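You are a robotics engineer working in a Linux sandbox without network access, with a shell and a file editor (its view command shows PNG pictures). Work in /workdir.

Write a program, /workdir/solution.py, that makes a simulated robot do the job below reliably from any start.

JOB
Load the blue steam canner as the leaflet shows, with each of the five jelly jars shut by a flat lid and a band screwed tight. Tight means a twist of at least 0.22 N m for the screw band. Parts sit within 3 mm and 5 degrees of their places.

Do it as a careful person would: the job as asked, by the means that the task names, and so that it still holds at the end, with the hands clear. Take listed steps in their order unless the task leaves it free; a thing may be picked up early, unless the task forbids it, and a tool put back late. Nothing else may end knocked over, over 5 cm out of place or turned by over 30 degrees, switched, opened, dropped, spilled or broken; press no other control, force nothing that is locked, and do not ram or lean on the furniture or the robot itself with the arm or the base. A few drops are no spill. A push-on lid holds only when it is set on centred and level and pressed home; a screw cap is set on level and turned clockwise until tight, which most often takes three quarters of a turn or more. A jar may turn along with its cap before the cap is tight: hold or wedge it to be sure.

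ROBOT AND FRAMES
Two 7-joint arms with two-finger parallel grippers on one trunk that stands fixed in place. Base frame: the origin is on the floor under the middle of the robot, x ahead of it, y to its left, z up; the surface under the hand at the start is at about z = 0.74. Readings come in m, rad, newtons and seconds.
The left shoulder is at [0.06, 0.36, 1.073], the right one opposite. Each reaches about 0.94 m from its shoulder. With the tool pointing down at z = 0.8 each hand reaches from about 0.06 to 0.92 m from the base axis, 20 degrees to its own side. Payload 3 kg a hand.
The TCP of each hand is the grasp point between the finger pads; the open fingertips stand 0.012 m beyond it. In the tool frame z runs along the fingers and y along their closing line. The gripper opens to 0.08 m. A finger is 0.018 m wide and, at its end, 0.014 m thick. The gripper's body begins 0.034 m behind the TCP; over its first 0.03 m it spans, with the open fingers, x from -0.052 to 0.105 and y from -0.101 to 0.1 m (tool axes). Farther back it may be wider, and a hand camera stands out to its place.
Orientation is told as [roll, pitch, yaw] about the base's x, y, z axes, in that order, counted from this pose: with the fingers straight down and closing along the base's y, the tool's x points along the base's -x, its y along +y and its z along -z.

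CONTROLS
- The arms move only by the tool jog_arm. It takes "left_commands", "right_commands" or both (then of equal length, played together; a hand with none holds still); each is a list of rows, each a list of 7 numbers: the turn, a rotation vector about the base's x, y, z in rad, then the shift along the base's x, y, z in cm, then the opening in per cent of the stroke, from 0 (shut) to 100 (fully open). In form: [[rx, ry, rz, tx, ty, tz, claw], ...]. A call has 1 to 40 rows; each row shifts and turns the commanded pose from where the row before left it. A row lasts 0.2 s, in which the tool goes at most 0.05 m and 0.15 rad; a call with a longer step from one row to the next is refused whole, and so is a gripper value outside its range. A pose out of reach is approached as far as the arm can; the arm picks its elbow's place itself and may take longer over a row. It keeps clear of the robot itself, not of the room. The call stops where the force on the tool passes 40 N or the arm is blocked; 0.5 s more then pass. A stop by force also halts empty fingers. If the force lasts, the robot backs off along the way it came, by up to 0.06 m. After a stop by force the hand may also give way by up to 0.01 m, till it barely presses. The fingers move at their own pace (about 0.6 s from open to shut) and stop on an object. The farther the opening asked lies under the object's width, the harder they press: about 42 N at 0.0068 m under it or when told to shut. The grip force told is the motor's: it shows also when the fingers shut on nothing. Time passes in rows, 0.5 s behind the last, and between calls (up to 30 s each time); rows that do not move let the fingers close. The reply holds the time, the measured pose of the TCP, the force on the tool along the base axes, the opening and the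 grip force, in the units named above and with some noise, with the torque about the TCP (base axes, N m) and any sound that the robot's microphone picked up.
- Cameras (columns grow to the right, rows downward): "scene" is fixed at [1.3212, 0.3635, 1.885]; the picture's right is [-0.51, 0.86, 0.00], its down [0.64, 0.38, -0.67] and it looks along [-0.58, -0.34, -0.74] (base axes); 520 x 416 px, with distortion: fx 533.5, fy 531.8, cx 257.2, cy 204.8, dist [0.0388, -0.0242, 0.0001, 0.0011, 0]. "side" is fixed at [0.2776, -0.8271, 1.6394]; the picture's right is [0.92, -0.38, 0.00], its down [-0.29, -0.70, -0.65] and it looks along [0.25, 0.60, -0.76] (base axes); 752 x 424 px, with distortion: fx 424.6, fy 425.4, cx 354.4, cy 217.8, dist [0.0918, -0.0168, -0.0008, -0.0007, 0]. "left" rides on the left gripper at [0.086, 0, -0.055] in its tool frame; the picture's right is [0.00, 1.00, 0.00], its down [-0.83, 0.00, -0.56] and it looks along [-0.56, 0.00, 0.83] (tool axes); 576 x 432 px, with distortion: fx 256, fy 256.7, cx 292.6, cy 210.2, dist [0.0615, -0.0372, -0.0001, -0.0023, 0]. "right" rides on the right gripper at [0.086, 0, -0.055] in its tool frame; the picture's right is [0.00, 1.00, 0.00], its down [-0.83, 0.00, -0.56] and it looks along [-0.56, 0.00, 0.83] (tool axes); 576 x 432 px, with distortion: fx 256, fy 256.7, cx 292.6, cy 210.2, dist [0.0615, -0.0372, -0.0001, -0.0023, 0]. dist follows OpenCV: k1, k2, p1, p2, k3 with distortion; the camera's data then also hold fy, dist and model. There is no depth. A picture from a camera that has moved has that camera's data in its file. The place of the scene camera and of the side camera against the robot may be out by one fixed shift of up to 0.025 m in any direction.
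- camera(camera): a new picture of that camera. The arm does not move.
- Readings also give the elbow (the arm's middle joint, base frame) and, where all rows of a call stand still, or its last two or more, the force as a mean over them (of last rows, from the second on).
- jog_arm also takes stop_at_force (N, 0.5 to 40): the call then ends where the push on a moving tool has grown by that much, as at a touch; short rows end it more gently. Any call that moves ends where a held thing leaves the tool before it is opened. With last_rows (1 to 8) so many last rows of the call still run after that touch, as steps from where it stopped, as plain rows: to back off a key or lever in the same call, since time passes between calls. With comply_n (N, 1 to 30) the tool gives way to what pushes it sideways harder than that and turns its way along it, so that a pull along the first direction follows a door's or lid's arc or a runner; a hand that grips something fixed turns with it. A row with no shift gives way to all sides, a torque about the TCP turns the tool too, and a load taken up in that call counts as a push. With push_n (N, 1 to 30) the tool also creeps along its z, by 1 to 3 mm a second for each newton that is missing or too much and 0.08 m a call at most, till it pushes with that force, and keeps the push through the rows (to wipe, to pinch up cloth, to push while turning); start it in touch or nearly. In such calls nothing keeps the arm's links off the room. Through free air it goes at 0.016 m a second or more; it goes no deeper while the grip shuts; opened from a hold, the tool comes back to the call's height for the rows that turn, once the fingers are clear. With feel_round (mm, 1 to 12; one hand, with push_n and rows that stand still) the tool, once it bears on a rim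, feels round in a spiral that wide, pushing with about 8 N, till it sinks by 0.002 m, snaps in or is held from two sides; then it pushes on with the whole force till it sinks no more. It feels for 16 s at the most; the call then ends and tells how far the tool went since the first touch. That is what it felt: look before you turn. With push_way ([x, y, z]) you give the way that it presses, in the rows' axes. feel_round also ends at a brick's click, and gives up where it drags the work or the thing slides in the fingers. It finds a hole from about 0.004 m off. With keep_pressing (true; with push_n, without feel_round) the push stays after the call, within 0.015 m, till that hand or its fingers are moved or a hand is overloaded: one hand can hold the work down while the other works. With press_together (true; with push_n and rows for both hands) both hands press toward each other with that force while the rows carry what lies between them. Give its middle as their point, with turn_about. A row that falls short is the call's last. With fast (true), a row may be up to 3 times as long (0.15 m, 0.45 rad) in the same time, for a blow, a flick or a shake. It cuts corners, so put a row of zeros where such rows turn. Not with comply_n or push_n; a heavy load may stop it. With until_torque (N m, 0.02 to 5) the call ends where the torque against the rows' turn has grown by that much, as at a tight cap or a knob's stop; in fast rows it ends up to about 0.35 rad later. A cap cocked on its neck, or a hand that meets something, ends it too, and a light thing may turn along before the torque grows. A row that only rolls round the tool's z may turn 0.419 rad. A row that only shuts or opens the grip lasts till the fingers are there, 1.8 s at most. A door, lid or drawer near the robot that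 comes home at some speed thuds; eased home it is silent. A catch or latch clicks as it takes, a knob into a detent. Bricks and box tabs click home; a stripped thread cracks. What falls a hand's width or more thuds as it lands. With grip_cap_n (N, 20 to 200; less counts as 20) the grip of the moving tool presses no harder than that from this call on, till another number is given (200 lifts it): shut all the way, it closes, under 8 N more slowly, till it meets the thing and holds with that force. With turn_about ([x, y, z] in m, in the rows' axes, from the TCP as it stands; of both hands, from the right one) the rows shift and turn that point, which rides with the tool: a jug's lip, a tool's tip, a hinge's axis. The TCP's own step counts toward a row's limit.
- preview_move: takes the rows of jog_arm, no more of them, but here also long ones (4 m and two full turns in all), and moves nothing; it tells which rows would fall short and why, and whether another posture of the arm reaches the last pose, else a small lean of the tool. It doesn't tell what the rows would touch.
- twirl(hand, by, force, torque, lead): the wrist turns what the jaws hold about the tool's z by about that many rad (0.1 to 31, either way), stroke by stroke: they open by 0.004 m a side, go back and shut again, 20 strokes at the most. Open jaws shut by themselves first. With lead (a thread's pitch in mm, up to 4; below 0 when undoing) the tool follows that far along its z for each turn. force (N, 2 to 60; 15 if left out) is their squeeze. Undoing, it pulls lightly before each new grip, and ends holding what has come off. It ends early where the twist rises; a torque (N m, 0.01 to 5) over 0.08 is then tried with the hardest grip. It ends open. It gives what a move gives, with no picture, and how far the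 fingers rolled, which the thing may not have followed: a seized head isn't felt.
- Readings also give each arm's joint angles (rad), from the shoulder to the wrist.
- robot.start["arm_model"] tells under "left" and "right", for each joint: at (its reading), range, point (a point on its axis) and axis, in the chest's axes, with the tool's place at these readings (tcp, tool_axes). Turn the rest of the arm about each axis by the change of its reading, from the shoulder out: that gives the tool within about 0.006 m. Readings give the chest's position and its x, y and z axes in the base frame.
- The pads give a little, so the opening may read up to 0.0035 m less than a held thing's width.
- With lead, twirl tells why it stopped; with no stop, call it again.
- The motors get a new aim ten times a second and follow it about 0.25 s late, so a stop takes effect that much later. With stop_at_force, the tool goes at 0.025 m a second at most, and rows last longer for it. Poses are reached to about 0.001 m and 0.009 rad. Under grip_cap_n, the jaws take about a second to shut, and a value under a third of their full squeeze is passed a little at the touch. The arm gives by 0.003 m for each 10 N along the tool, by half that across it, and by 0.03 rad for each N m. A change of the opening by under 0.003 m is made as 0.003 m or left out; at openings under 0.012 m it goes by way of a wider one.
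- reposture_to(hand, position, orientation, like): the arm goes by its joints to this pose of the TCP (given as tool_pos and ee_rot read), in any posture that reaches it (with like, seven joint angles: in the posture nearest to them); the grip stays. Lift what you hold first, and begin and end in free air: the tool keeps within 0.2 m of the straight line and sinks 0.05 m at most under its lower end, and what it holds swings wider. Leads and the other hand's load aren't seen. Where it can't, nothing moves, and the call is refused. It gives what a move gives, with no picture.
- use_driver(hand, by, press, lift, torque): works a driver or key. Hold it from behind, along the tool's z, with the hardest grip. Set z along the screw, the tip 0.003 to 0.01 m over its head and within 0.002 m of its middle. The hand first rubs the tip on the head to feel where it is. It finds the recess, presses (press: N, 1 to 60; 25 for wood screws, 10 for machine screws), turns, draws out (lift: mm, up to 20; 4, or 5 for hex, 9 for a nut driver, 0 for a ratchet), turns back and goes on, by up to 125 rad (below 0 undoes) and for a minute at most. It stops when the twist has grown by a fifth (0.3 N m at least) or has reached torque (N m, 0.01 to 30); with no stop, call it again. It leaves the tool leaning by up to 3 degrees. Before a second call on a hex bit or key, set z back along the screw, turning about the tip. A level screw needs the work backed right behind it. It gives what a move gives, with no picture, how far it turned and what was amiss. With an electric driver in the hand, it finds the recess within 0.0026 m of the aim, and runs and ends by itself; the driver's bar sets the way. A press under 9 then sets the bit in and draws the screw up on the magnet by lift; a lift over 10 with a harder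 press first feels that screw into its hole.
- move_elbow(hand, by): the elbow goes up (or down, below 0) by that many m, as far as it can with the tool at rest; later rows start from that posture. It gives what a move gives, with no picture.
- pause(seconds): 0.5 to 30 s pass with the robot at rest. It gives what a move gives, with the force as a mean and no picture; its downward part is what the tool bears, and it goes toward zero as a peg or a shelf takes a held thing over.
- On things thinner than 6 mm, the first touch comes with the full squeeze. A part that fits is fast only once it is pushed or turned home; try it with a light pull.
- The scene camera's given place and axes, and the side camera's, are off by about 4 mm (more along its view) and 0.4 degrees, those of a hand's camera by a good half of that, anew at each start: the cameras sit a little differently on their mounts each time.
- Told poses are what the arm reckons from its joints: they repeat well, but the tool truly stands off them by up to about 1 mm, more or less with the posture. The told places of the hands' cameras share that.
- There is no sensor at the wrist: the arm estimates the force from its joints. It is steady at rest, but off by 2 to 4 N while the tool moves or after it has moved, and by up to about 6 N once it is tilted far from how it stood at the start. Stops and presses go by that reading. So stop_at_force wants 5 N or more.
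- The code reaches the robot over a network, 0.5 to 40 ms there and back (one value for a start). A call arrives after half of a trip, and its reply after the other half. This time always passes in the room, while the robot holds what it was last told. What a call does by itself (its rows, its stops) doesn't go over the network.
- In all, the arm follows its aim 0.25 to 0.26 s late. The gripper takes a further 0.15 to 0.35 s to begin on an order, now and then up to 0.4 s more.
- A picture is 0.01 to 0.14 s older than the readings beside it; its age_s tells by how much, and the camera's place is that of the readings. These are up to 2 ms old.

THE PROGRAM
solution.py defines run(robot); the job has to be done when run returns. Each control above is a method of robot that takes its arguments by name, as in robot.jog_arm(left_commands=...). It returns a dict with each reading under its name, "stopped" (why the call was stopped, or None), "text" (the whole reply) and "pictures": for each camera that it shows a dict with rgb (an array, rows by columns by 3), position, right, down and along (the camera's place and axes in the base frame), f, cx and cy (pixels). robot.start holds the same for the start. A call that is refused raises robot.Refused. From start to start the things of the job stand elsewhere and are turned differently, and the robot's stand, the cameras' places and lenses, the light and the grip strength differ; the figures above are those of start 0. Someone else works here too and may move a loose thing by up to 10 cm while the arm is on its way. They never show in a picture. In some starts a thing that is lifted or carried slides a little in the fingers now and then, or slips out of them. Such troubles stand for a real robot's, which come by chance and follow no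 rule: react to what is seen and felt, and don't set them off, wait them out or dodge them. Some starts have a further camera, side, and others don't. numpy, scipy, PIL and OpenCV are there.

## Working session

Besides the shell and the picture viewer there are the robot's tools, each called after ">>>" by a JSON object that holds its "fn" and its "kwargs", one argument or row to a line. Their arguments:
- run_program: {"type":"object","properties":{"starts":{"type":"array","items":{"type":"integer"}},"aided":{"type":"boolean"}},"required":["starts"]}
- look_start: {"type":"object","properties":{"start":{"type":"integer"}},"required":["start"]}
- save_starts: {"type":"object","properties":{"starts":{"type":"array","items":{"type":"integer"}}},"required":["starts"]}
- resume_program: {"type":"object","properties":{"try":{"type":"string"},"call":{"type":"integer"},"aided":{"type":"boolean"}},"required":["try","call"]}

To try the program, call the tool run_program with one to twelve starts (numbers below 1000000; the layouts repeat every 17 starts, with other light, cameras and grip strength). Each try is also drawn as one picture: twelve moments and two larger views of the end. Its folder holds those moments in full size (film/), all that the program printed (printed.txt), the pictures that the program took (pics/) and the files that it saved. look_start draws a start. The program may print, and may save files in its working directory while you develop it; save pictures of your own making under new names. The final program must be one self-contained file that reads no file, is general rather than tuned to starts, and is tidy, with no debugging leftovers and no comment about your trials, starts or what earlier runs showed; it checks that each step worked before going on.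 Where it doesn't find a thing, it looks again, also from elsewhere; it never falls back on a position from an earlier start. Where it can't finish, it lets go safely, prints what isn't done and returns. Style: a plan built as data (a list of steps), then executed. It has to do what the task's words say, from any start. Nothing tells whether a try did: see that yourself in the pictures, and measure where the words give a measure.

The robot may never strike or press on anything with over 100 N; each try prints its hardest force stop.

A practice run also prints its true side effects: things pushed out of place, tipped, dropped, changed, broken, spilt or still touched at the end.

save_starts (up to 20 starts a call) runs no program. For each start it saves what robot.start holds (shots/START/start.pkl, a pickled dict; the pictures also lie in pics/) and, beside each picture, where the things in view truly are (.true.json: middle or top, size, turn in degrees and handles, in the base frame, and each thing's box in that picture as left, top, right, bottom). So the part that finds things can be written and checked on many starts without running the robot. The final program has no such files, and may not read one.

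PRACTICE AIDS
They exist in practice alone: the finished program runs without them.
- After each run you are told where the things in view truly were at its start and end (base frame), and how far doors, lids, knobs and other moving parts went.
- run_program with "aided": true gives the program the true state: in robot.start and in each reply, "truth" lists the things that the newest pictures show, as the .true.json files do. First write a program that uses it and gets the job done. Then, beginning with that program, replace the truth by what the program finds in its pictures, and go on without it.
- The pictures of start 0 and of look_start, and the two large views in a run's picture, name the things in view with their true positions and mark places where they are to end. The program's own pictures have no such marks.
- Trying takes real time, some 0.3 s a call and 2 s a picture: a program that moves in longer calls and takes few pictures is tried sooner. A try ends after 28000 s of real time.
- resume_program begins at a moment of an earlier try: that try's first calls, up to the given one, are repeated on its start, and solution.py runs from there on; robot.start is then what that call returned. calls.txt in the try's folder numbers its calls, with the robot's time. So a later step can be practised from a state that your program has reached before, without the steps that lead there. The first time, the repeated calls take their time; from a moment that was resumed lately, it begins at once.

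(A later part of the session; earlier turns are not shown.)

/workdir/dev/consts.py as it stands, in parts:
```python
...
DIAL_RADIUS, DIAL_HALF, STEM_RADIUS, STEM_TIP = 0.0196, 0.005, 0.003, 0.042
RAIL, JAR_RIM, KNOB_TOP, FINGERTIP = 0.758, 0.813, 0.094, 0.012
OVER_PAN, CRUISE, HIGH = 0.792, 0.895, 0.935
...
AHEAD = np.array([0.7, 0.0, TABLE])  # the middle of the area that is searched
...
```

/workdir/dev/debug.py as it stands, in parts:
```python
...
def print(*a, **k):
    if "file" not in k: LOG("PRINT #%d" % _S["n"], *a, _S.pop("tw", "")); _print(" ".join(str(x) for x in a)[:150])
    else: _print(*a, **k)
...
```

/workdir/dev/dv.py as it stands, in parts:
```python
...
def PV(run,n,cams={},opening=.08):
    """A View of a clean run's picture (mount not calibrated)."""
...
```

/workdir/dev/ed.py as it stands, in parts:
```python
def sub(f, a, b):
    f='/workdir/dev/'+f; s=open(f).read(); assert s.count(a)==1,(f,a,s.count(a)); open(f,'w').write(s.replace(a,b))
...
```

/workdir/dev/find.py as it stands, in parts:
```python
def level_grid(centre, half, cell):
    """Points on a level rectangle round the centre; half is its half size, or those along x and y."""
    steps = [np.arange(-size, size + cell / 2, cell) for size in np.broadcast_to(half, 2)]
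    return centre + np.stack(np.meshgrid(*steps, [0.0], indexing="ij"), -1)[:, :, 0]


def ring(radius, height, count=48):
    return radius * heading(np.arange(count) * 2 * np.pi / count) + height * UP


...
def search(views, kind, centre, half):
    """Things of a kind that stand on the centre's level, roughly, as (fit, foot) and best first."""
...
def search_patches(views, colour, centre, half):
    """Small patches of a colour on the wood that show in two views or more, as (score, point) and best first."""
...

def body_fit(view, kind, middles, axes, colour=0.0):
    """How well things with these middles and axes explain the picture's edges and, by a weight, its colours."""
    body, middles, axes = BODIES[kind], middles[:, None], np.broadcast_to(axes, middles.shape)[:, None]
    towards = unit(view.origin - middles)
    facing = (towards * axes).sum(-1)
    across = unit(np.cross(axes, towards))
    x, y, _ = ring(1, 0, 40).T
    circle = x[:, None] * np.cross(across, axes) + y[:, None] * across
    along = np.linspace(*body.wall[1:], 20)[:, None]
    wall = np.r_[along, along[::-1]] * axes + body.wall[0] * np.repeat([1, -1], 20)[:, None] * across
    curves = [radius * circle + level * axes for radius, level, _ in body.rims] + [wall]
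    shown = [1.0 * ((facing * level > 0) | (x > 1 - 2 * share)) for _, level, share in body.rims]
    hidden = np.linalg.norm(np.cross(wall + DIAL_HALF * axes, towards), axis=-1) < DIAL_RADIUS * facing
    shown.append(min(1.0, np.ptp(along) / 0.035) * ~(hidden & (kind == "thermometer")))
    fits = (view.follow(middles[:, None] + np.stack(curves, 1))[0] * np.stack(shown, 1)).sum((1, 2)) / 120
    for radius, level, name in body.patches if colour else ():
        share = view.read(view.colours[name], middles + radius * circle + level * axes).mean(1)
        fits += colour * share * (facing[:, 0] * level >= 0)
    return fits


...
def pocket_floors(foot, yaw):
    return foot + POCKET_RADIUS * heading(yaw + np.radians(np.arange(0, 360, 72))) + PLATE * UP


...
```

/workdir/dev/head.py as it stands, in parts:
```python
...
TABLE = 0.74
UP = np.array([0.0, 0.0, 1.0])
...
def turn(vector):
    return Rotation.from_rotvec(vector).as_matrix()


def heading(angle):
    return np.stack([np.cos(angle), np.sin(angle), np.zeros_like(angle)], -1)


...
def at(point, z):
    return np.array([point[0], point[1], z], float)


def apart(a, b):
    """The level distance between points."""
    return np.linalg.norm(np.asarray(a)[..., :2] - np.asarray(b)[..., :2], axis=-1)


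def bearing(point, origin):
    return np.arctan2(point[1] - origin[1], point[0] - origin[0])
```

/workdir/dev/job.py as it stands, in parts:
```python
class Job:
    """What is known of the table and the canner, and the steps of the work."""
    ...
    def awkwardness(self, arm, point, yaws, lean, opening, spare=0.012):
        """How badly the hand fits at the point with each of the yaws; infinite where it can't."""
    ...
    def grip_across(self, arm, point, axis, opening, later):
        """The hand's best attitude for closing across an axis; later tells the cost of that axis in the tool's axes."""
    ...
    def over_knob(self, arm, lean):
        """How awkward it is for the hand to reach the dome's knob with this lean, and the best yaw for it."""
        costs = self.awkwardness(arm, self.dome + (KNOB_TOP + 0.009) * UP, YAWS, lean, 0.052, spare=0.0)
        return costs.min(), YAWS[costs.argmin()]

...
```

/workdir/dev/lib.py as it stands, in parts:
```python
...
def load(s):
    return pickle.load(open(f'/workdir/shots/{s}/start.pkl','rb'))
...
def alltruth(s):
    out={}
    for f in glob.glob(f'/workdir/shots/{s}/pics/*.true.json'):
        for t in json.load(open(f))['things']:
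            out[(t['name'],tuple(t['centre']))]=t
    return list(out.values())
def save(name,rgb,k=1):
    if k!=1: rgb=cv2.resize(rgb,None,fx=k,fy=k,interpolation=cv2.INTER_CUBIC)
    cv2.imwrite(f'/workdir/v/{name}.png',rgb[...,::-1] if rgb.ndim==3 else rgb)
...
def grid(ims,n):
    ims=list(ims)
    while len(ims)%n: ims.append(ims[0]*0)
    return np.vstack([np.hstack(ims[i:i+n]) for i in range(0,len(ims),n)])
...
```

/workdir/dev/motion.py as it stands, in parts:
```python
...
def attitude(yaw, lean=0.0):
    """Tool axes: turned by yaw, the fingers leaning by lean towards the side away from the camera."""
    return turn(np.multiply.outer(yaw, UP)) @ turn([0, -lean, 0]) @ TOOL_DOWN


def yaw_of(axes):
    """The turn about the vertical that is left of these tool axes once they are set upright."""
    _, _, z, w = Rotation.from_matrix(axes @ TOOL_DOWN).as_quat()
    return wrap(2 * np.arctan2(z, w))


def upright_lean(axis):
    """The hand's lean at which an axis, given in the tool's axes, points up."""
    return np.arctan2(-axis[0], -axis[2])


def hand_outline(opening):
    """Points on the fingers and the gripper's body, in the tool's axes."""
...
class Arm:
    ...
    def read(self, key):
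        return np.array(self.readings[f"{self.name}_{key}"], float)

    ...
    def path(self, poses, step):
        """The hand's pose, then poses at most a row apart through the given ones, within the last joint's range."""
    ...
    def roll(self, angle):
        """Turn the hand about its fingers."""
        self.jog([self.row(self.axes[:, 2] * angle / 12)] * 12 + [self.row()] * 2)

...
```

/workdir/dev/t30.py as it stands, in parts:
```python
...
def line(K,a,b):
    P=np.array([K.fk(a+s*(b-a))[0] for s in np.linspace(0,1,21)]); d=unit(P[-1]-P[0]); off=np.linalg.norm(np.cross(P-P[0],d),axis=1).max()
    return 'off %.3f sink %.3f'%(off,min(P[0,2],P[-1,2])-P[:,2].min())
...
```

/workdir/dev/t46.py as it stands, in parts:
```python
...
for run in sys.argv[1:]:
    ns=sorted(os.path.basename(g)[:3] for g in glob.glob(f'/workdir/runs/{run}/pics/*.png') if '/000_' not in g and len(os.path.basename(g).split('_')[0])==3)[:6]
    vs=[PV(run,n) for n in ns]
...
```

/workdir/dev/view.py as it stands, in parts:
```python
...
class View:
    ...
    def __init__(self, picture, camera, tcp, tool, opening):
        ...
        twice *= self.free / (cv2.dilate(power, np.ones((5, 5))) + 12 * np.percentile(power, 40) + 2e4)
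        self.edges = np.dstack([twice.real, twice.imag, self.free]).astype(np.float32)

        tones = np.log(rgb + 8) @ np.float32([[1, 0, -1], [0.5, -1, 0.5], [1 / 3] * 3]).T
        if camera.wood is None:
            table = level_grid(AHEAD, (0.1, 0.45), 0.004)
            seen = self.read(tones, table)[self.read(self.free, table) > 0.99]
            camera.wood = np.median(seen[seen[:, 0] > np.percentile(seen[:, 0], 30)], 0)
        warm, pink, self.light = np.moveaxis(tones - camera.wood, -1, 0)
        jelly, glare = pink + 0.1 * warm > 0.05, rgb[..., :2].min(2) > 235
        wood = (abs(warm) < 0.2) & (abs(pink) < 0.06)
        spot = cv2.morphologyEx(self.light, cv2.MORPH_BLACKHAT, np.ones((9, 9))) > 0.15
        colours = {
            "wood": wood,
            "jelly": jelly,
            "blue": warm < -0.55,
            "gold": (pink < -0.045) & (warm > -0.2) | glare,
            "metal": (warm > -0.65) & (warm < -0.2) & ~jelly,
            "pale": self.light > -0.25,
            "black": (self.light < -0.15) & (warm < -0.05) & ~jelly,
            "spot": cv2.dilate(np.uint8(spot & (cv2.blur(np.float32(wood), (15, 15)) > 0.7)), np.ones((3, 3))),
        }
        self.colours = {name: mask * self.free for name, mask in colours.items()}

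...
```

View /workdir/v/a.png

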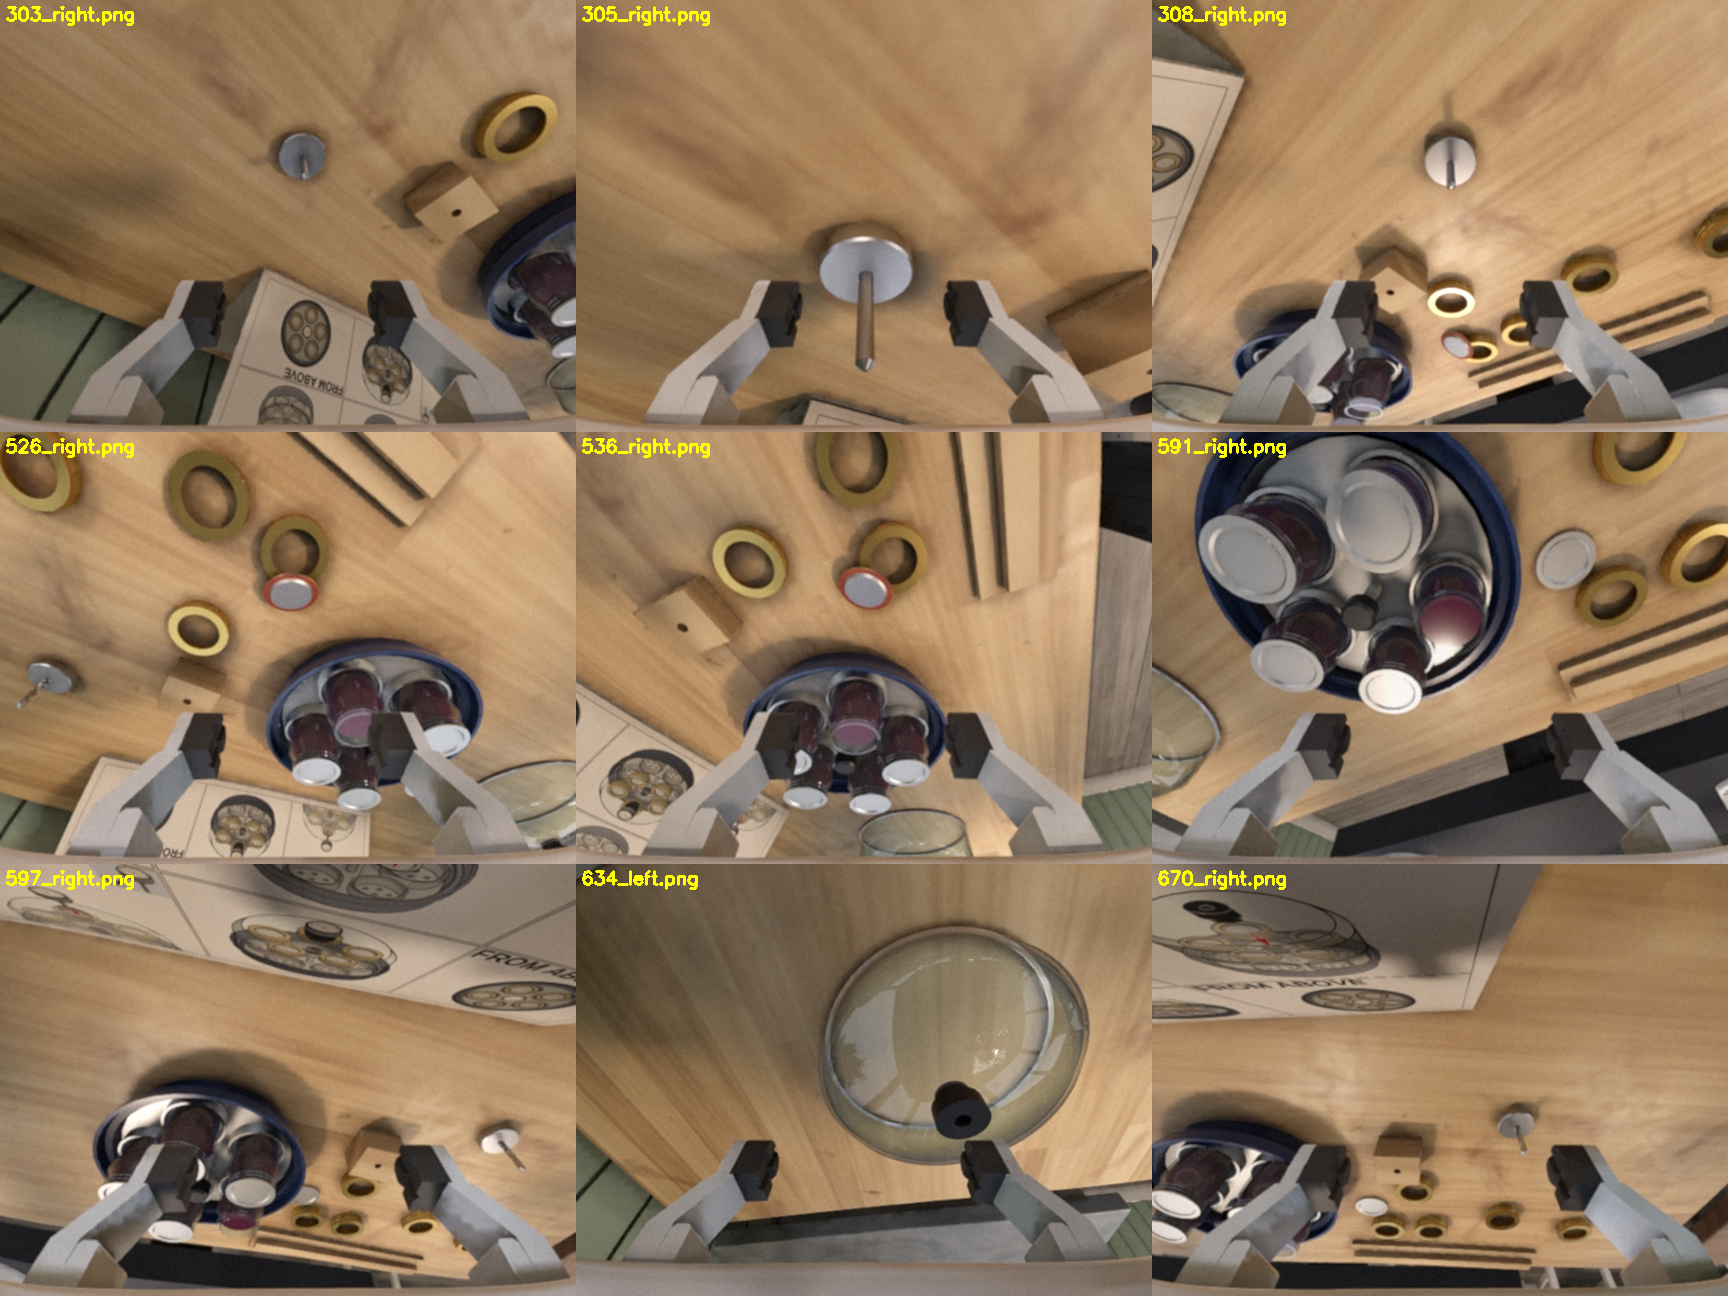

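```bash
cd /workdir/dev; cat > t49.py <<'E'
from dv import *
import sys,json
run='069_start503'; pan=np.array([.613,-.033,.74])
fs=sorted(glob.glob(f'/workdir/runs/{run}/pics/*.json'),key=lambda f:int(os.path.basename(f).split('_')[0]))
hi=[int(os.path.basename(f).split('_')[0]) for f in fs if json.load(open(f))['position'][2]>1.1 and not os.path.basename(f).startswith('000')]
groups=[hi[i:i+6] for i in range(0,len(hi),6)]
for ns in groups[1:10]:
    vs=[PV(run,n) for n in ns]; print(ns)
    for z in (RAIL,TABLE):
        print('  ',z,[(round(float(s),2),f[:2].round(2).tolist()) for s,f in search(vs,'lid',at(pan,z),(.32,.66)) if apart(f,pan)>.115][:6])
    print('   patch',[(round(float(s)*.15,2),f[:2].round(2).tolist()) for s,f in search_patches(vs,'metal',pan,(.32,.66)) if apart(f,pan)>.115][:7])
E
python3 t49.py
```

```text
[280, 283, 285, 287, 290, 292]
   0.758 [(0.25, [0.4, -0.28]), (0.19, [0.68, 0.32]), (0.16, [0.71, -0.34]), (0.14, [0.52, -0.18]), (0.13, [0.84, -0.05]), (0.12, [0.85, -0.26])]
   0.74 [(0.24, [0.73, -0.34]), (0.22, [0.4, -0.29]), (0.2, [0.53, -0.18]), (0.16, [0.69, 0.32]), (0.14, [0.86, -0.07]), (0.1, [0.71, 0.6])]
   patch [(0.15, [0.72, -0.34]), (0.14, [0.4, -0.29]), (0.14, [0.52, -0.18]), (0.09, [0.64, 0.23]), (0.09, [0.85, -0.1]), (0.09, [0.64, 0.42]), (0.09, [0.5, 0.63])]
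[322, 325, 327, 329, 332, 334]
   0.758 [(0.26, [0.4, -0.28]), (0.17, [0.68, 0.34]), (0.17, [0.71, -0.34]), (0.15, [0.85, -0.05]), (0.13, [0.52, -0.18]), (0.12, [0.72, 0.39])]
   0.74 [(0.24, [0.4, -0.29]), (0.22, [0.73, -0.34]), (0.19, [0.52, -0.18]), (0.16, [0.69, 0.34]), (0.15, [0.86, -0.07]), (0.11, [0.41, -0.69])]
   patch [(0.15, [0.72, -0.34]), (0.15, [0.4, -0.29]), (0.13, [0.52, -0.18]), (0.1, [0.63, 0.42]), (0.09, [0.85, -0.09]), (0.08, [0.57, 0.24]), (0.08, [0.81, 0.13])]
[362, 365, 367, 370, 373, 375]
   0.758 [(0.25, [0.4, -0.28]), (0.18, [0.68, 0.33]), (0.16, [0.72, -0.34]), (0.15, [0.85, -0.05]), (0.14, [0.52, -0.18]), (0.1, [0.69, 0.28])]
   0.74 [(0.24, [0.73, -0.34]), (0.23, [0.4, -0.29]), (0.2, [0.52, -0.18]), (0.17, [0.69, 0.33]), (0.14, [0.86, -0.06])]
   patch [(0.15, [0.72, -0.34]), (0.15, [0.4, -0.29]), (0.13, [0.52, -0.18]), (0.1, [0.64, 0.23]), (0.09, [0.62, 0.41]), (0.09, [0.85, -0.09]), (0.09, [0.56, 0.25])]
[403, 406, 408, 410, 413, 415]
   0.758 [(0.25, [0.4, -0.28]), (0.19, [0.68, 0.32]), (0.16, [0.72, -0.34]), (0.14, [0.85, -0.05]), (0.14, [0.52, -0.17]), (0.12, [0.85, -0.25])]
   0.74 [(0.23, [0.73, -0.34]), (0.22, [0.4, -0.29]), (0.2, [0.52, -0.18]), (0.16, [0.69, 0.32]), (0.14, [0.86, -0.06]), (0.12, [0.71, 0.6])]
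   patch [(0.15, [0.72, -0.34]), (0.14, [0.4, -0.29]), (0.14, [0.52, -0.18]), (0.09, [0.63, 0.42]), (0.09, [0.64, 0.23]), (0.09, [0.53, 0.63]), (0.08, [0.82, 0.13])]
[445, 448, 450, 452, 456, 458]
   0.758 [(0.25, [0.4, -0.28]), (0.17, [0.68, 0.34]), (0.17, [0.72, -0.34]), (0.13, [0.85, -0.05]), (0.13, [0.41, -0.67]), (0.13, [0.52, -0.18])]
   0.74 [(0.24, [0.73, -0.34]), (0.23, [0.4, -0.29]), (0.18, [0.52, -0.17]), (0.17, [0.69, 0.34]), (0.14, [0.86, -0.07]), (0.12, [0.41, -0.69])]
   patch [(0.15, [0.72, -0.34]), (0.14, [0.4, -0.29]), (0.13, [0.52, -0.18]), (0.1, [0.85, -0.1]), (0.1, [0.62, 0.41]), (0.09, [0.69, 0.35]), (0.08, [0.81, 0.13])]
[504, 507, 509, 511, 514, 516]
   0.758 [(0.19, [0.68, 0.32]), (0.16, [0.72, -0.34]), (0.14, [0.52, -0.17]), (0.14, [0.84, -0.05]), (0.12, [0.85, -0.26]), (0.11, [0.7, 0.38])]
   0.74 [(0.24, [0.73, -0.34]), (0.2, [0.53, -0.18]), (0.16, [0.69, 0.32]), (0.14, [0.86, -0.06]), (0.11, [0.71, 0.6]), (0.11, [0.87, -0.26])]
   patch [(0.15, [0.72, -0.34]), (0.14, [0.52, -0.18]), (0.09, [0.64, 0.42]), (0.09, [0.64, 0.23]), (0.09, [0.52, 0.63]), (0.08, [0.56, 0.25]), (0.08, [0.84, -0.06])]
[575, 578, 580, 582, 585, 587]
   0.758 [(0.18, [0.54, -0.18]), (0.17, [0.72, -0.34]), (0.17, [0.68, 0.34]), (0.15, [0.85, -0.05]), (0.12, [0.72, 0.39]), (0.12, [0.41, -0.67])]
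   0.74 [(0.29, [0.54, -0.17]), (0.26, [0.73, -0.34]), (0.17, [0.69, 0.34]), (0.15, [0.86, -0.07]), (0.11, [0.41, -0.69]), (0.11, [0.69, 0.27])]
   patch [(0.15, [0.72, -0.34]), (0.14, [0.54, -0.18]), (0.09, [0.62, 0.42]), (0.09, [0.84, -0.09]), (0.09, [0.69, 0.35]), (0.08, [0.81, 0.13]), (0.08, [0.57, 0.24])]
[610, 614, 616, 618, 621, 623]
   0.758 [(0.19, [0.54, -0.17]), (0.18, [0.68, 0.33]), (0.16, [0.72, -0.34]), (0.15, [0.85, -0.05]), (0.11, [0.7, 0.28])]
   0.74 [(0.31, [0.54, -0.17]), (0.23, [0.73, -0.34]), (0.16, [0.69, 0.33]), (0.14, [0.86, -0.06])]
   patch [(0.15, [0.72, -0.34]), (0.14, [0.54, -0.18]), (0.1, [0.85, -0.09]), (0.1, [0.64, 0.23]), (0.09, [0.64, 0.42]), (0.09, [0.56, 0.25]), (0.08, [0.69, 0.34])]
[648, 651, 653, 655, 658, 660]
   0.758 [(0.19, [0.54, -0.17]), (0.18, [0.69, 0.32]), (0.16, [0.72, -0.34]), (0.15, [0.85, -0.05]), (0.12, [0.85, -0.25]), (0.1, [0.93, -0.03])]
   0.74 [(0.3, [0.54, -0.17]), (0.24, [0.73, -0.34]), (0.17, [0.69, 0.32]), (0.14, [0.86, -0.07]), (0.11, [0.71, 0.6]), (0.11, [0.87, -0.26])]
   patch [(0.15, [0.72, -0.34]), (0.14, [0.54, -0.17]), (0.09, [0.51, 0.63]), (0.09, [0.84, -0.08]), (0.09, [0.67, 0.42]), (0.09, [0.65, 0.23]), (0.09, [0.82, 0.13])]
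```

```bash
cd /workdir/dev; cat > t50.py <<'E'
from dv import *
import sys,json
runs=sorted(os.path.basename(d) for d in glob.glob('/workdir/runs/06[239]_start*'))
seen={}
for run in runs:
    s=int(run.split('start')[1])%17
    seen.setdefault(s,run)
ims=[]
for s,run in sorted(seen.items()):
    ns=sorted(int(os.path.basename(g).split('_')[0]) for g in glob.glob(f'/workdir/runs/{run}/pics/*.png') if '/000_' not in g)[:6]
    vs=[PV(run,n) for n in ns]
    pan=at(search(vs,'pan',AHEAD,.32)[0][1],TABLE)
    g=level_grid(pan+(.2,0,0),(.15,.36),.002)
    w=np.array([v.read(v.colours['wood'],g) for v in vs]); m=np.array([v.read(v.colours['metal'],g) for v in vs]); f=np.array([v.read(v.free,g) for v in vs])
    im=np.dstack([w.sum(0)/(f.sum(0)+.01),m.sum(0)/(f.sum(0)+.01),(f.sum(0)<.5)*1.])*255
    im=np.ascontiguousarray(im.astype(np.uint8)); cv2.putText(im,f'{s} {run[-3:]}',(5,15),0,.5,(255,255,255),1); cv2.line(im,(180,0),(180,150),(255,255,255)); cv2.line(im,(0,75),(360,75),(255,255,255)); ims.append(im)
save('a',grid(ims,4),1)
E
python3 t50.py
```

```text
(no output)
```

View /workdir/v/a.png

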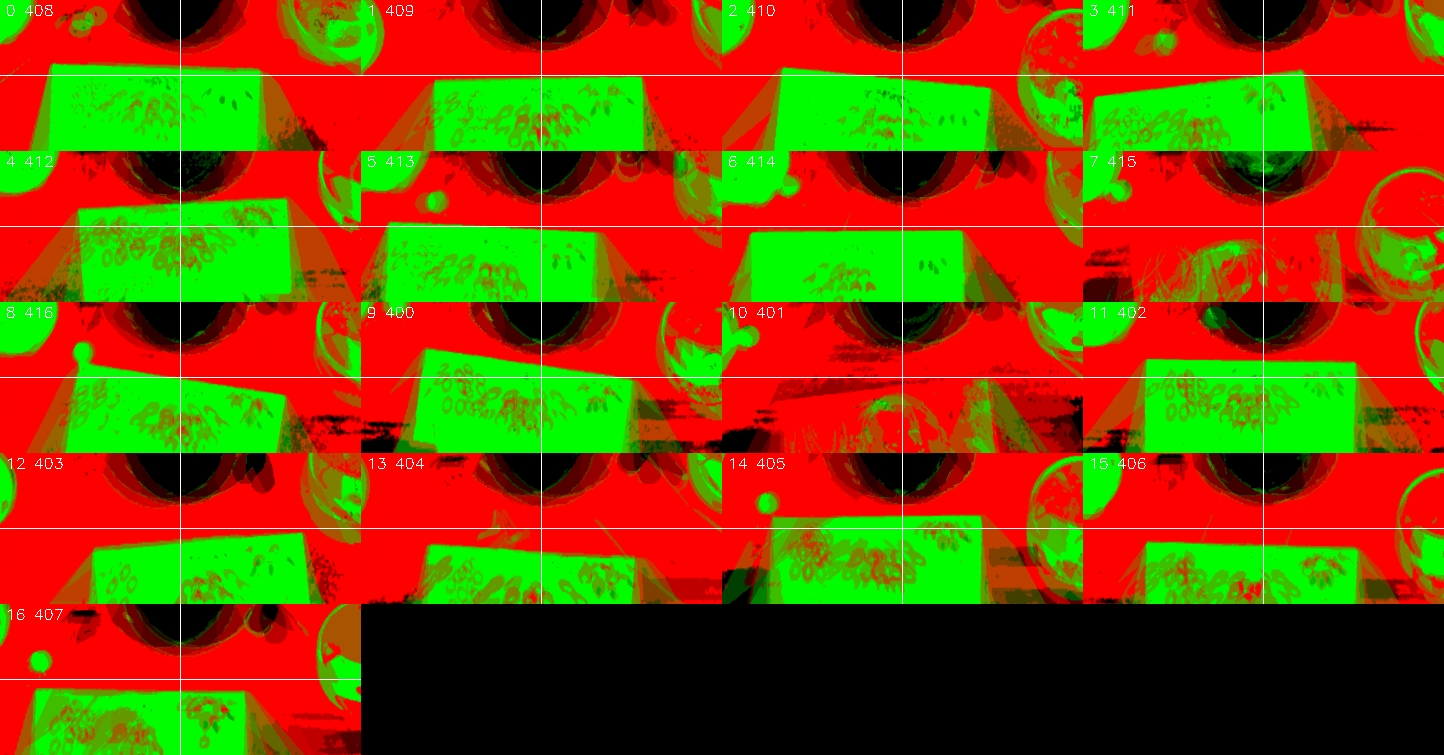

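```bash
cd /workdir/dev; cat off.py ed.py; cp job.py job_v12.py; cp view.py view_v12.py; cp find.py find_v12.py; cp motion.py motion_v12.py; cp consts.py consts_v12.py; sed -n 1,12p x15.py
```

```text
exec(open('/workdir/dev/dv.py').read())
for _f in ('motion','job'): exec(compile(open(f'/workdir/dev/{_f}.py').read(),_f,'exec'))
def J(folder,call):
    name,d,arms,model=pickle.load(open('/workdir/runs/%s/state_%04d.pkl'%(folder,call),'rb'))
    class R: start={**lib.load(0),'arm_model':model}
    j=Job(R()); j.__dict__.update(d); return j
def sub(f, a, b):
    f='/workdir/dev/'+f; s=open(f).read(); assert s.count(a)==1,(f,a,s.count(a)); open(f,'w').write(s.replace(a,b))
def cut(f, a, b, new=''):
    f='/workdir/dev/'+f; s=open(f).read(); i=s.index(a); j=s.index(b,i) if b else len(s); open(f,'w').write(s[:i]+new+s[j:])

_rel = Job.release
_offs = [(0.0045, 0.0), (0.005, 1.5), (0.0055, 3.1), (0.0045, 4.5), (0.007, 2.3)]
def __rel(job, arm, opening, rise=0.05):
    if arm.hold and arm.hold.kind == "lid" and _offs:
        d, a = _offs.pop(0); p = arm.pos
        arm.move(p + 0.001 * UP + d * heading(bearing(p, job.rack) + a))
    _rel(job, arm, opening, rise)
Job.release = __rel
Job.centre_lid = lambda j, a, s: (a.look(), LOG("LEFT", TS("lid", s), TS("jar", s)))
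def run(robot):
    name, job = restore(robot, '051_start204', 155); plan = make_plan(job); i = [s.name for s in plan].index(name)
```

```bash
cd /workdir/dev; python3 - <<'E'
from ed import *
sub('view.py','''        warm, pink, self.light = np.moveaxis(tones - camera.wood, -1, 0)
''','''        warm, pink, light = np.moveaxis(tones - camera.wood, -1, 0)
        self.warm, self.light = warm, light
''')
sub('view.py','cv2.morphologyEx(self.light,','cv2.morphologyEx(light,')
sub('view.py','"pale": self.light > -0.25','"pale": light > -0.25')
sub('view.py','"black": (self.light < -0.15)','"black": (light < -0.15)')
sub('consts.py','''RAIL, JAR_RIM,''','''LEAFLET_HALF, LEAFLET_HEIGHT, LEAFLET_SLOPE = 0.21, 0.25, 0.36
RAIL, JAR_RIM,''')
sub('find.py','''def body_fit(''','''def find_leaflet(views, pan):
    """The middle of the leaflet's foot and its turn: along that line behind the pan the wood's warm colour ends."""
    grid, options = level_grid(pan + (0.21, 0, 0), (0.075, 0.38), 0.002), []
    seen = sum(view.read(view.free, grid) for view in views)
    warm = sum(view.read(view.warm * view.free, grid) for view in views) / (seen + 0.01)
    fall = (np.roll(warm, 2, 0) - np.roll(warm, -2, 0)).clip(-0.1, 0.2)
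    fall[:2] = fall[-2:] = 0
    for yaw in np.radians(np.arange(-12, 13)):
        line, end = np.zeros((61, 221), np.float32), np.rint(LEAFLET_HALF / 0.002 * heading(-yaw)[:2]).astype(int)
        fits = cv2.filter2D(fall, -1, cv2.line(line, (110, 30) - end, (110, 30) + end, 1), borderType=0)
        options.append((fits.max(), grid.reshape(-1, 3)[fits.argmax()], yaw))
    return max(options, key=lambda one: one[0])[1:]


def body_fit(''')
E
cat > t51.py <<'E'
from dv import *
import sys,json,time
runs=sorted(os.path.basename(d) for d in glob.glob('/workdir/runs/06[239]_start*'))
for run in sorted(runs,key=lambda r:int(r.split('start')[1])%17):
    ns=sorted(int(os.path.basename(g).split('_')[0]) for g in glob.glob(f'/workdir/runs/{run}/pics/*.png') if '/000_' not in g)[:6]
    vs=[PV(run,n) for n in ns]
    pan=at(search(vs,'pan',AHEAD,.32)[0][1],TABLE); t=time.time()
    f,y=find_leaflet(vs,pan); print(int(run.split('start')[1])%17,run[-3:],(f-pan)[:2].round(3),round(np.degrees(y)),end=' | ',flush=True)
print(time.time()-t)
E
python3 t51.py
```

```text
0 408 [ 0.181 -0.046] -2 | 0 510 [ 0.181 -0.048] -2 | 1 409 [ 0.205 -0.006] 1 | 1 511 [ 0.205 -0.01 ] 1 | 2 410 [ 0.205 -0.032] -5 | 3 411 [ 0.213 -0.128] 7 | 4 412 [0.153 0.004] 3 | 5 413 [ 0.201 -0.096] -3 | 6 414 [ 0.209 -0.092] 0 | 7 415 [ 0.213 -0.06 ] 4 | 7 500 [ 0.211 -0.06 ] 6 | 8 416 [0.205 0.024] -9 | 8 501 [0.203 0.016] -9 | 9 400 [ 0.171 -0.026] -8 | 9 417 [ 0.169 -0.024] -8 | 9 502 [ 0.171 -0.024] -9 | 10 401 [ 0.221 -0.038] 6 | 10 418 [ 0.229 -0.046] 6 | 10 503 [ 0.221 -0.042] 7 | 11 402 [ 0.165 -0.026] -1 | 11 419 [ 0.167 -0.026] -1 | 11 504 [ 0.165 -0.026] -1 | 12 403 [0.223 0.034] 5 | 12 420 [0.225 0.03 ] 6 | 12 505 [0.227 0.036] 6 | 13 404 [ 0.243 -0.016] -4 | 13 421 [ 0.241 -0.014] -4 | 13 506 [ 0.241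 -0.014] -4 | 14 405 [ 0.173 -0.048] 0 | 14 422 [ 0.171 -0.05 ] 1 | 14 507 [ 0.171 -0.05 ] 0 | 15 406 [ 0.229 -0.022] -2 | 15 423 [ 0.231 -0.02 ] -2 | 15 508 [ 0.229 -0.024] -1 | 16 407 [ 0.219 -0.08 ] -1 | 16 509 [ 0.219 -0.08 ] -1 | 0.062224388122558594
```

```bash
cd /workdir/dev; cat > t52.py <<'E'
exec(open('off.py').read())
class R: start=lib.load(13)
j=Job(R()); j.pan=np.array([.591,-.089,.74]); j.rack=at(j.pan,.744); j.dome=at(j.pan,.768); j.pockets=['tight']*5; j.jars=pocket_floors(j.rack,0)
j.table['block']=[np.array([.66,-.24,.74])]
dial,face=np.array([ 0.78145583, -0.15562522,  0.76147345]),np.array([0.79600841, 0.4076906 , 0.44739131])
foot,yaw=j.pan+(.241,-.014,0),np.radians(-4)
def clear(p):
    b,s,z=np.moveaxis((p-foot)@turn(yaw*UP),-1,0); return np.max([.36*z-b,abs(s)-.21,z-.25],0)
arm=j.right
axes=j.grip_across(arm,dial,face,.056,lambda own:min(99,j.over_knob(arm,upright_lean(own))[0]))
print(yaw_of(axes),axes[:,2],upright_lean(face@axes),j.over_knob(arm,upright_lean(face@axes)))
H=hand_outline(.055)
for dz in (0.05,.04,.03,.02,0): print(dz,clear(dial+dz*UP+H@axes.T).min().round(3),[clear(dial+dz*UP+ring(.05,z,12)@axes.T).min().round(3) for z in (-.12,-.24)])
for l in np.linspace(-1.2,1.2,25): print(round(l,2),np.round(j.over_knob(arm,l),2),end=' | ')
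print()
for y in (bearing(face,UP),bearing(face,UP)-np.pi,0,np.pi):
  for l in (-.9,-.6,-.3,0,.3,.6,.9):
    a=attitude(y,l); print(round(y,2),l,clear(dial+H@a.T).min().round(3),j.awkwardness(arm,dial,np.array([y]),l,.056).round(2),round(upright_lean(face@a),2))
E
python3 t52.py
```

```text
0.47333511816889695 [ 0.04270614  0.02187275 -0.99884822] 1.1549500166663982 (np.float64(inf), np.float64(-3.141592653589793))
0.05 0.009 [np.float64(0.071), np.float64(0.119)]
0.04 0.006 [np.float64(0.068), np.float64(0.116)]
0.03 0.002 [np.float64(0.064), np.float64(0.112)]
0.02 -0.002 [np.float64(0.061), np.float64(0.109)]
0 -0.009 [np.float64(0.053), np.float64(0.101)]
-1.2 [  inf -3.14] | -1.1 [2.22 1.26] | -1.0 [1.33 1.26] | -0.9 [0.98 1.26] | -0.8 [0.81 1.26] | -0.7 [0.66 1.26] | -0.6 [0.53 1.26] | -0.5 [0.42 1.26] | -0.4 [0.32 1.26] | -0.3 [0.25 1.26] | -0.2 [0.21 1.26] | -0.1 [0.18 1.26] | 0.0 [0.17 1.26] | 0.1 [0.18 1.26] | 0.2 [0.21 1.26] | 0.3 [0.25 1.26] | 0.4 [0.32 1.26] | 0.5 [0.42 1.26] | 0.6 [0.53 1.26] | 0.7 [1.34 1.26] | 0.8 [  inf -3.14] | 0.9 [  inf -3.14] | 1.0 [  inf -3.14] | 1.1 [  inf -3.14] | 1.2 [  inf -3.14] | 
0.47 -0.9 -0.037 [inf] 0.21
0.47 -0.6 -0.031 [inf] 0.51
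0.47 -0.3 -0.022 [inf] 0.81
0.47 0 -0.011 [1.41] 1.11
0.47 0.3 0.002 [2.44] 1.41
0.47 0.6 0.014 [inf] 1.71
0.47 0.9 0.02 [inf] 2.01
-2.67 -0.9 0.02 [inf] -2.01
-2.67 -0.6 0.012 [inf] -1.71
-2.67 -0.3 -0.017 [inf] -1.41
-2.67 0 -0.04 [inf] -1.11
-2.67 0.3 -0.057 [inf] -0.81
-2.67 0.6 -0.072 [inf] -0.51
-2.67 0.9 -0.081 [inf] -0.21
0 -0.9 -0.037 [inf] 0.16
0 -0.6 -0.022 [inf] 0.46
0 -0.3 -0.002 [inf] 0.76
0 0 0.012 [inf] 1.06
0 0.3 0.029 [inf] 1.36
0 0.6 0.036 [inf] 1.66
0 0.9 0.036 [inf] 1.96
3.14 -0.9 0.036 [inf] -1.96
3.14 -0.6 0.015 [1.7] -1.66
3.14 -0.3 -0.016 [1.75] -1.36
3.14 0 -0.042 [1.97] -1.06
3.14 0.3 -0.059 [inf] -0.76
3.14 0.6 -0.077 [inf] -0.46
3.14 0.9 -0.085 [inf] -0.16
```

```bash
cd /workdir; for d in runs/051_start*; do echo -n "$(basename $d) "; grep -h "sight_round" $d/log.txt | sed 's/.*sight_round \[\(left\|right\) \([a-z]*\) .*-> /\1 \2 /' | tr '\n' ' '; echo; done; cd dev; python3 -c "
import lib
for s in range(204,220): print(s,[t['centre'][:2] for t in lib.alltruth(s%17) if 'pan' in t['name']],end=' ')"; grep -h -A6 "STEP.*dome on" ../runs/051_start204/log.txt
```

```text
051_start204 right pan [ 0.6079 -0.1386  0.74  ]  right knob [ 0.6077 -0.1381  0.744 ]  left pan [ 0.6091 -0.1385  0.74  ]  
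051_start205 right pan [ 0.7277 -0.0699  0.74  ]  right knob [ 0.7301 -0.0683  0.744 ]  right knob [ 0.7296 -0.0684  0.744 ]  right knob [ 0.7287 -0.0701  0.744 ]  left pan [ 0.7278 -0.0688  0.74  ]  
051_start207 right pan [ 0.7076 -0.0394  0.74  ]  right knob [ 0.708  -0.0394  0.744 ]  left pan [ 0.7094 -0.0376  0.74  ]  
051_start208 right pan [0.6596 0.0096 0.74  ]  right knob [0.6617 0.008  0.744 ]  right knob [0.6603 0.0086 0.744 ]  left pan [0.6599 0.0099 0.74  ]  
051_start209 right pan [ 0.7606 -0.0398  0.74  ]  right knob [ 0.7634 -0.0402  0.744 ]  right knob [ 0.7634 -0.039   0.744 ]  right knob [ 0.7608 -0.0396  0.744 ]  left pan [ 0.7605 -0.0411  0.74  ]  
051_start211 right pan [0.657  0.0214 0.74  ]  right knob [0.6587 0.0234 0.744 ]  right knob [0.656  0.0229 0.744 ]  right knob [0.6558 0.0214 0.744 ]  left pan [0.6581 0.0207 0.74  ]  left pan [0.6577 0.022  0.74  ]  left pan [0.658  0.0219 0.74  ]  
051_start212 right pan [ 0.7097 -0.0891  0.74  ]  right knob [ 0.7096 -0.0869  0.744 ]  right knob [ 0.7115 -0.0886  0.744 ]  right knob [ 0.71   -0.0885  0.744 ]  left pan [ 0.7103 -0.0893  0.74  ]  
051_start214 right pan [ 0.612 -0.033  0.74 ]  right knob [ 0.612  -0.0319  0.744 ]  left pan [ 0.6131 -0.0309  0.74  ]  
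051_start215 right pan [0.6802 0.0568 0.74  ]  right knob [0.6787 0.0581 0.744 ]  right knob [0.6819 0.0556 0.744 ]  right knob [0.6805 0.0566 0.744 ]  left pan [0.6798 0.0576 0.74  ]  
051_start216 right pan [ 0.7598 -0.14    0.74  ]  right knob [ 0.7598 -0.141   0.744 ]  left pan [ 0.7599 -0.1405  0.74  ]  
051_start218 right pan [ 0.7513 -0.0413  0.74  ]  right knob [ 0.7504 -0.0415  0.744 ]  left pan [ 0.7524 -0.0414  0.74  ]  
051_start219 right pan [0.6944 0.0211 0.74  ]  right knob [0.6955 0.0234 0.744 ]  right knob [0.6956 0.0223 0.744 ]  right knob [0.695  0.0226 0.744 ]  left pan [0.6961 0.0203 0.74  ]  
204 [[0.609, -0.138]] 205 [[0.727, -0.069]] 206 [[0.76, -0.04]] 207 [[0.708, -0.039]] 208 [[0.66, 0.01]] 209 [[0.76, -0.04]] 210 [[0.81, -0.09]] 211 [[0.658, 0.021]] 212 [[0.71, -0.09]] 213 [[0.748, 0.064]] 214 [[0.613, -0.033]] 215 [[0.68, 0.057]] 216 [[0.76, -0.14]] 217 [[0.591, -0.089]] 218 [[0.752, -0.041]] 219 [[0.694, 0.02]] 1169.0 STEP #697 dome on the pan
1175.2    #699 right reposture [ 0.42 -0.42  1.05] [-0.1 -0.6 -0.1  2.7 -0.1  1.  -0.1] 
1179.5 #701 locate pan [ 0.6091 -0.1385] moved [1.2 0.1] fit 0.22 
1184.6 #703 locate pan [ 0.6099 -0.138 ] moved [1.9 0.6] fit 0.24 
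1189.6 #705 locate pan [ 0.6083 -0.1389] moved [ 0.4 -0.3] fit 0.25 
1189.6 #705 sight_round [left pan [ 0.6079 -0.1386  0.74  ]] -> [ 0.6091 -0.1385  0.74  ] 
1189.6 #705 choose [left [[0.646 0.18  0.827]] [ 0.6079 -0.1386  0.855 ] 0.0560 0.5500] -> [0 A(-1.05,-0.00) A(-1.57,-0.00)] 
```

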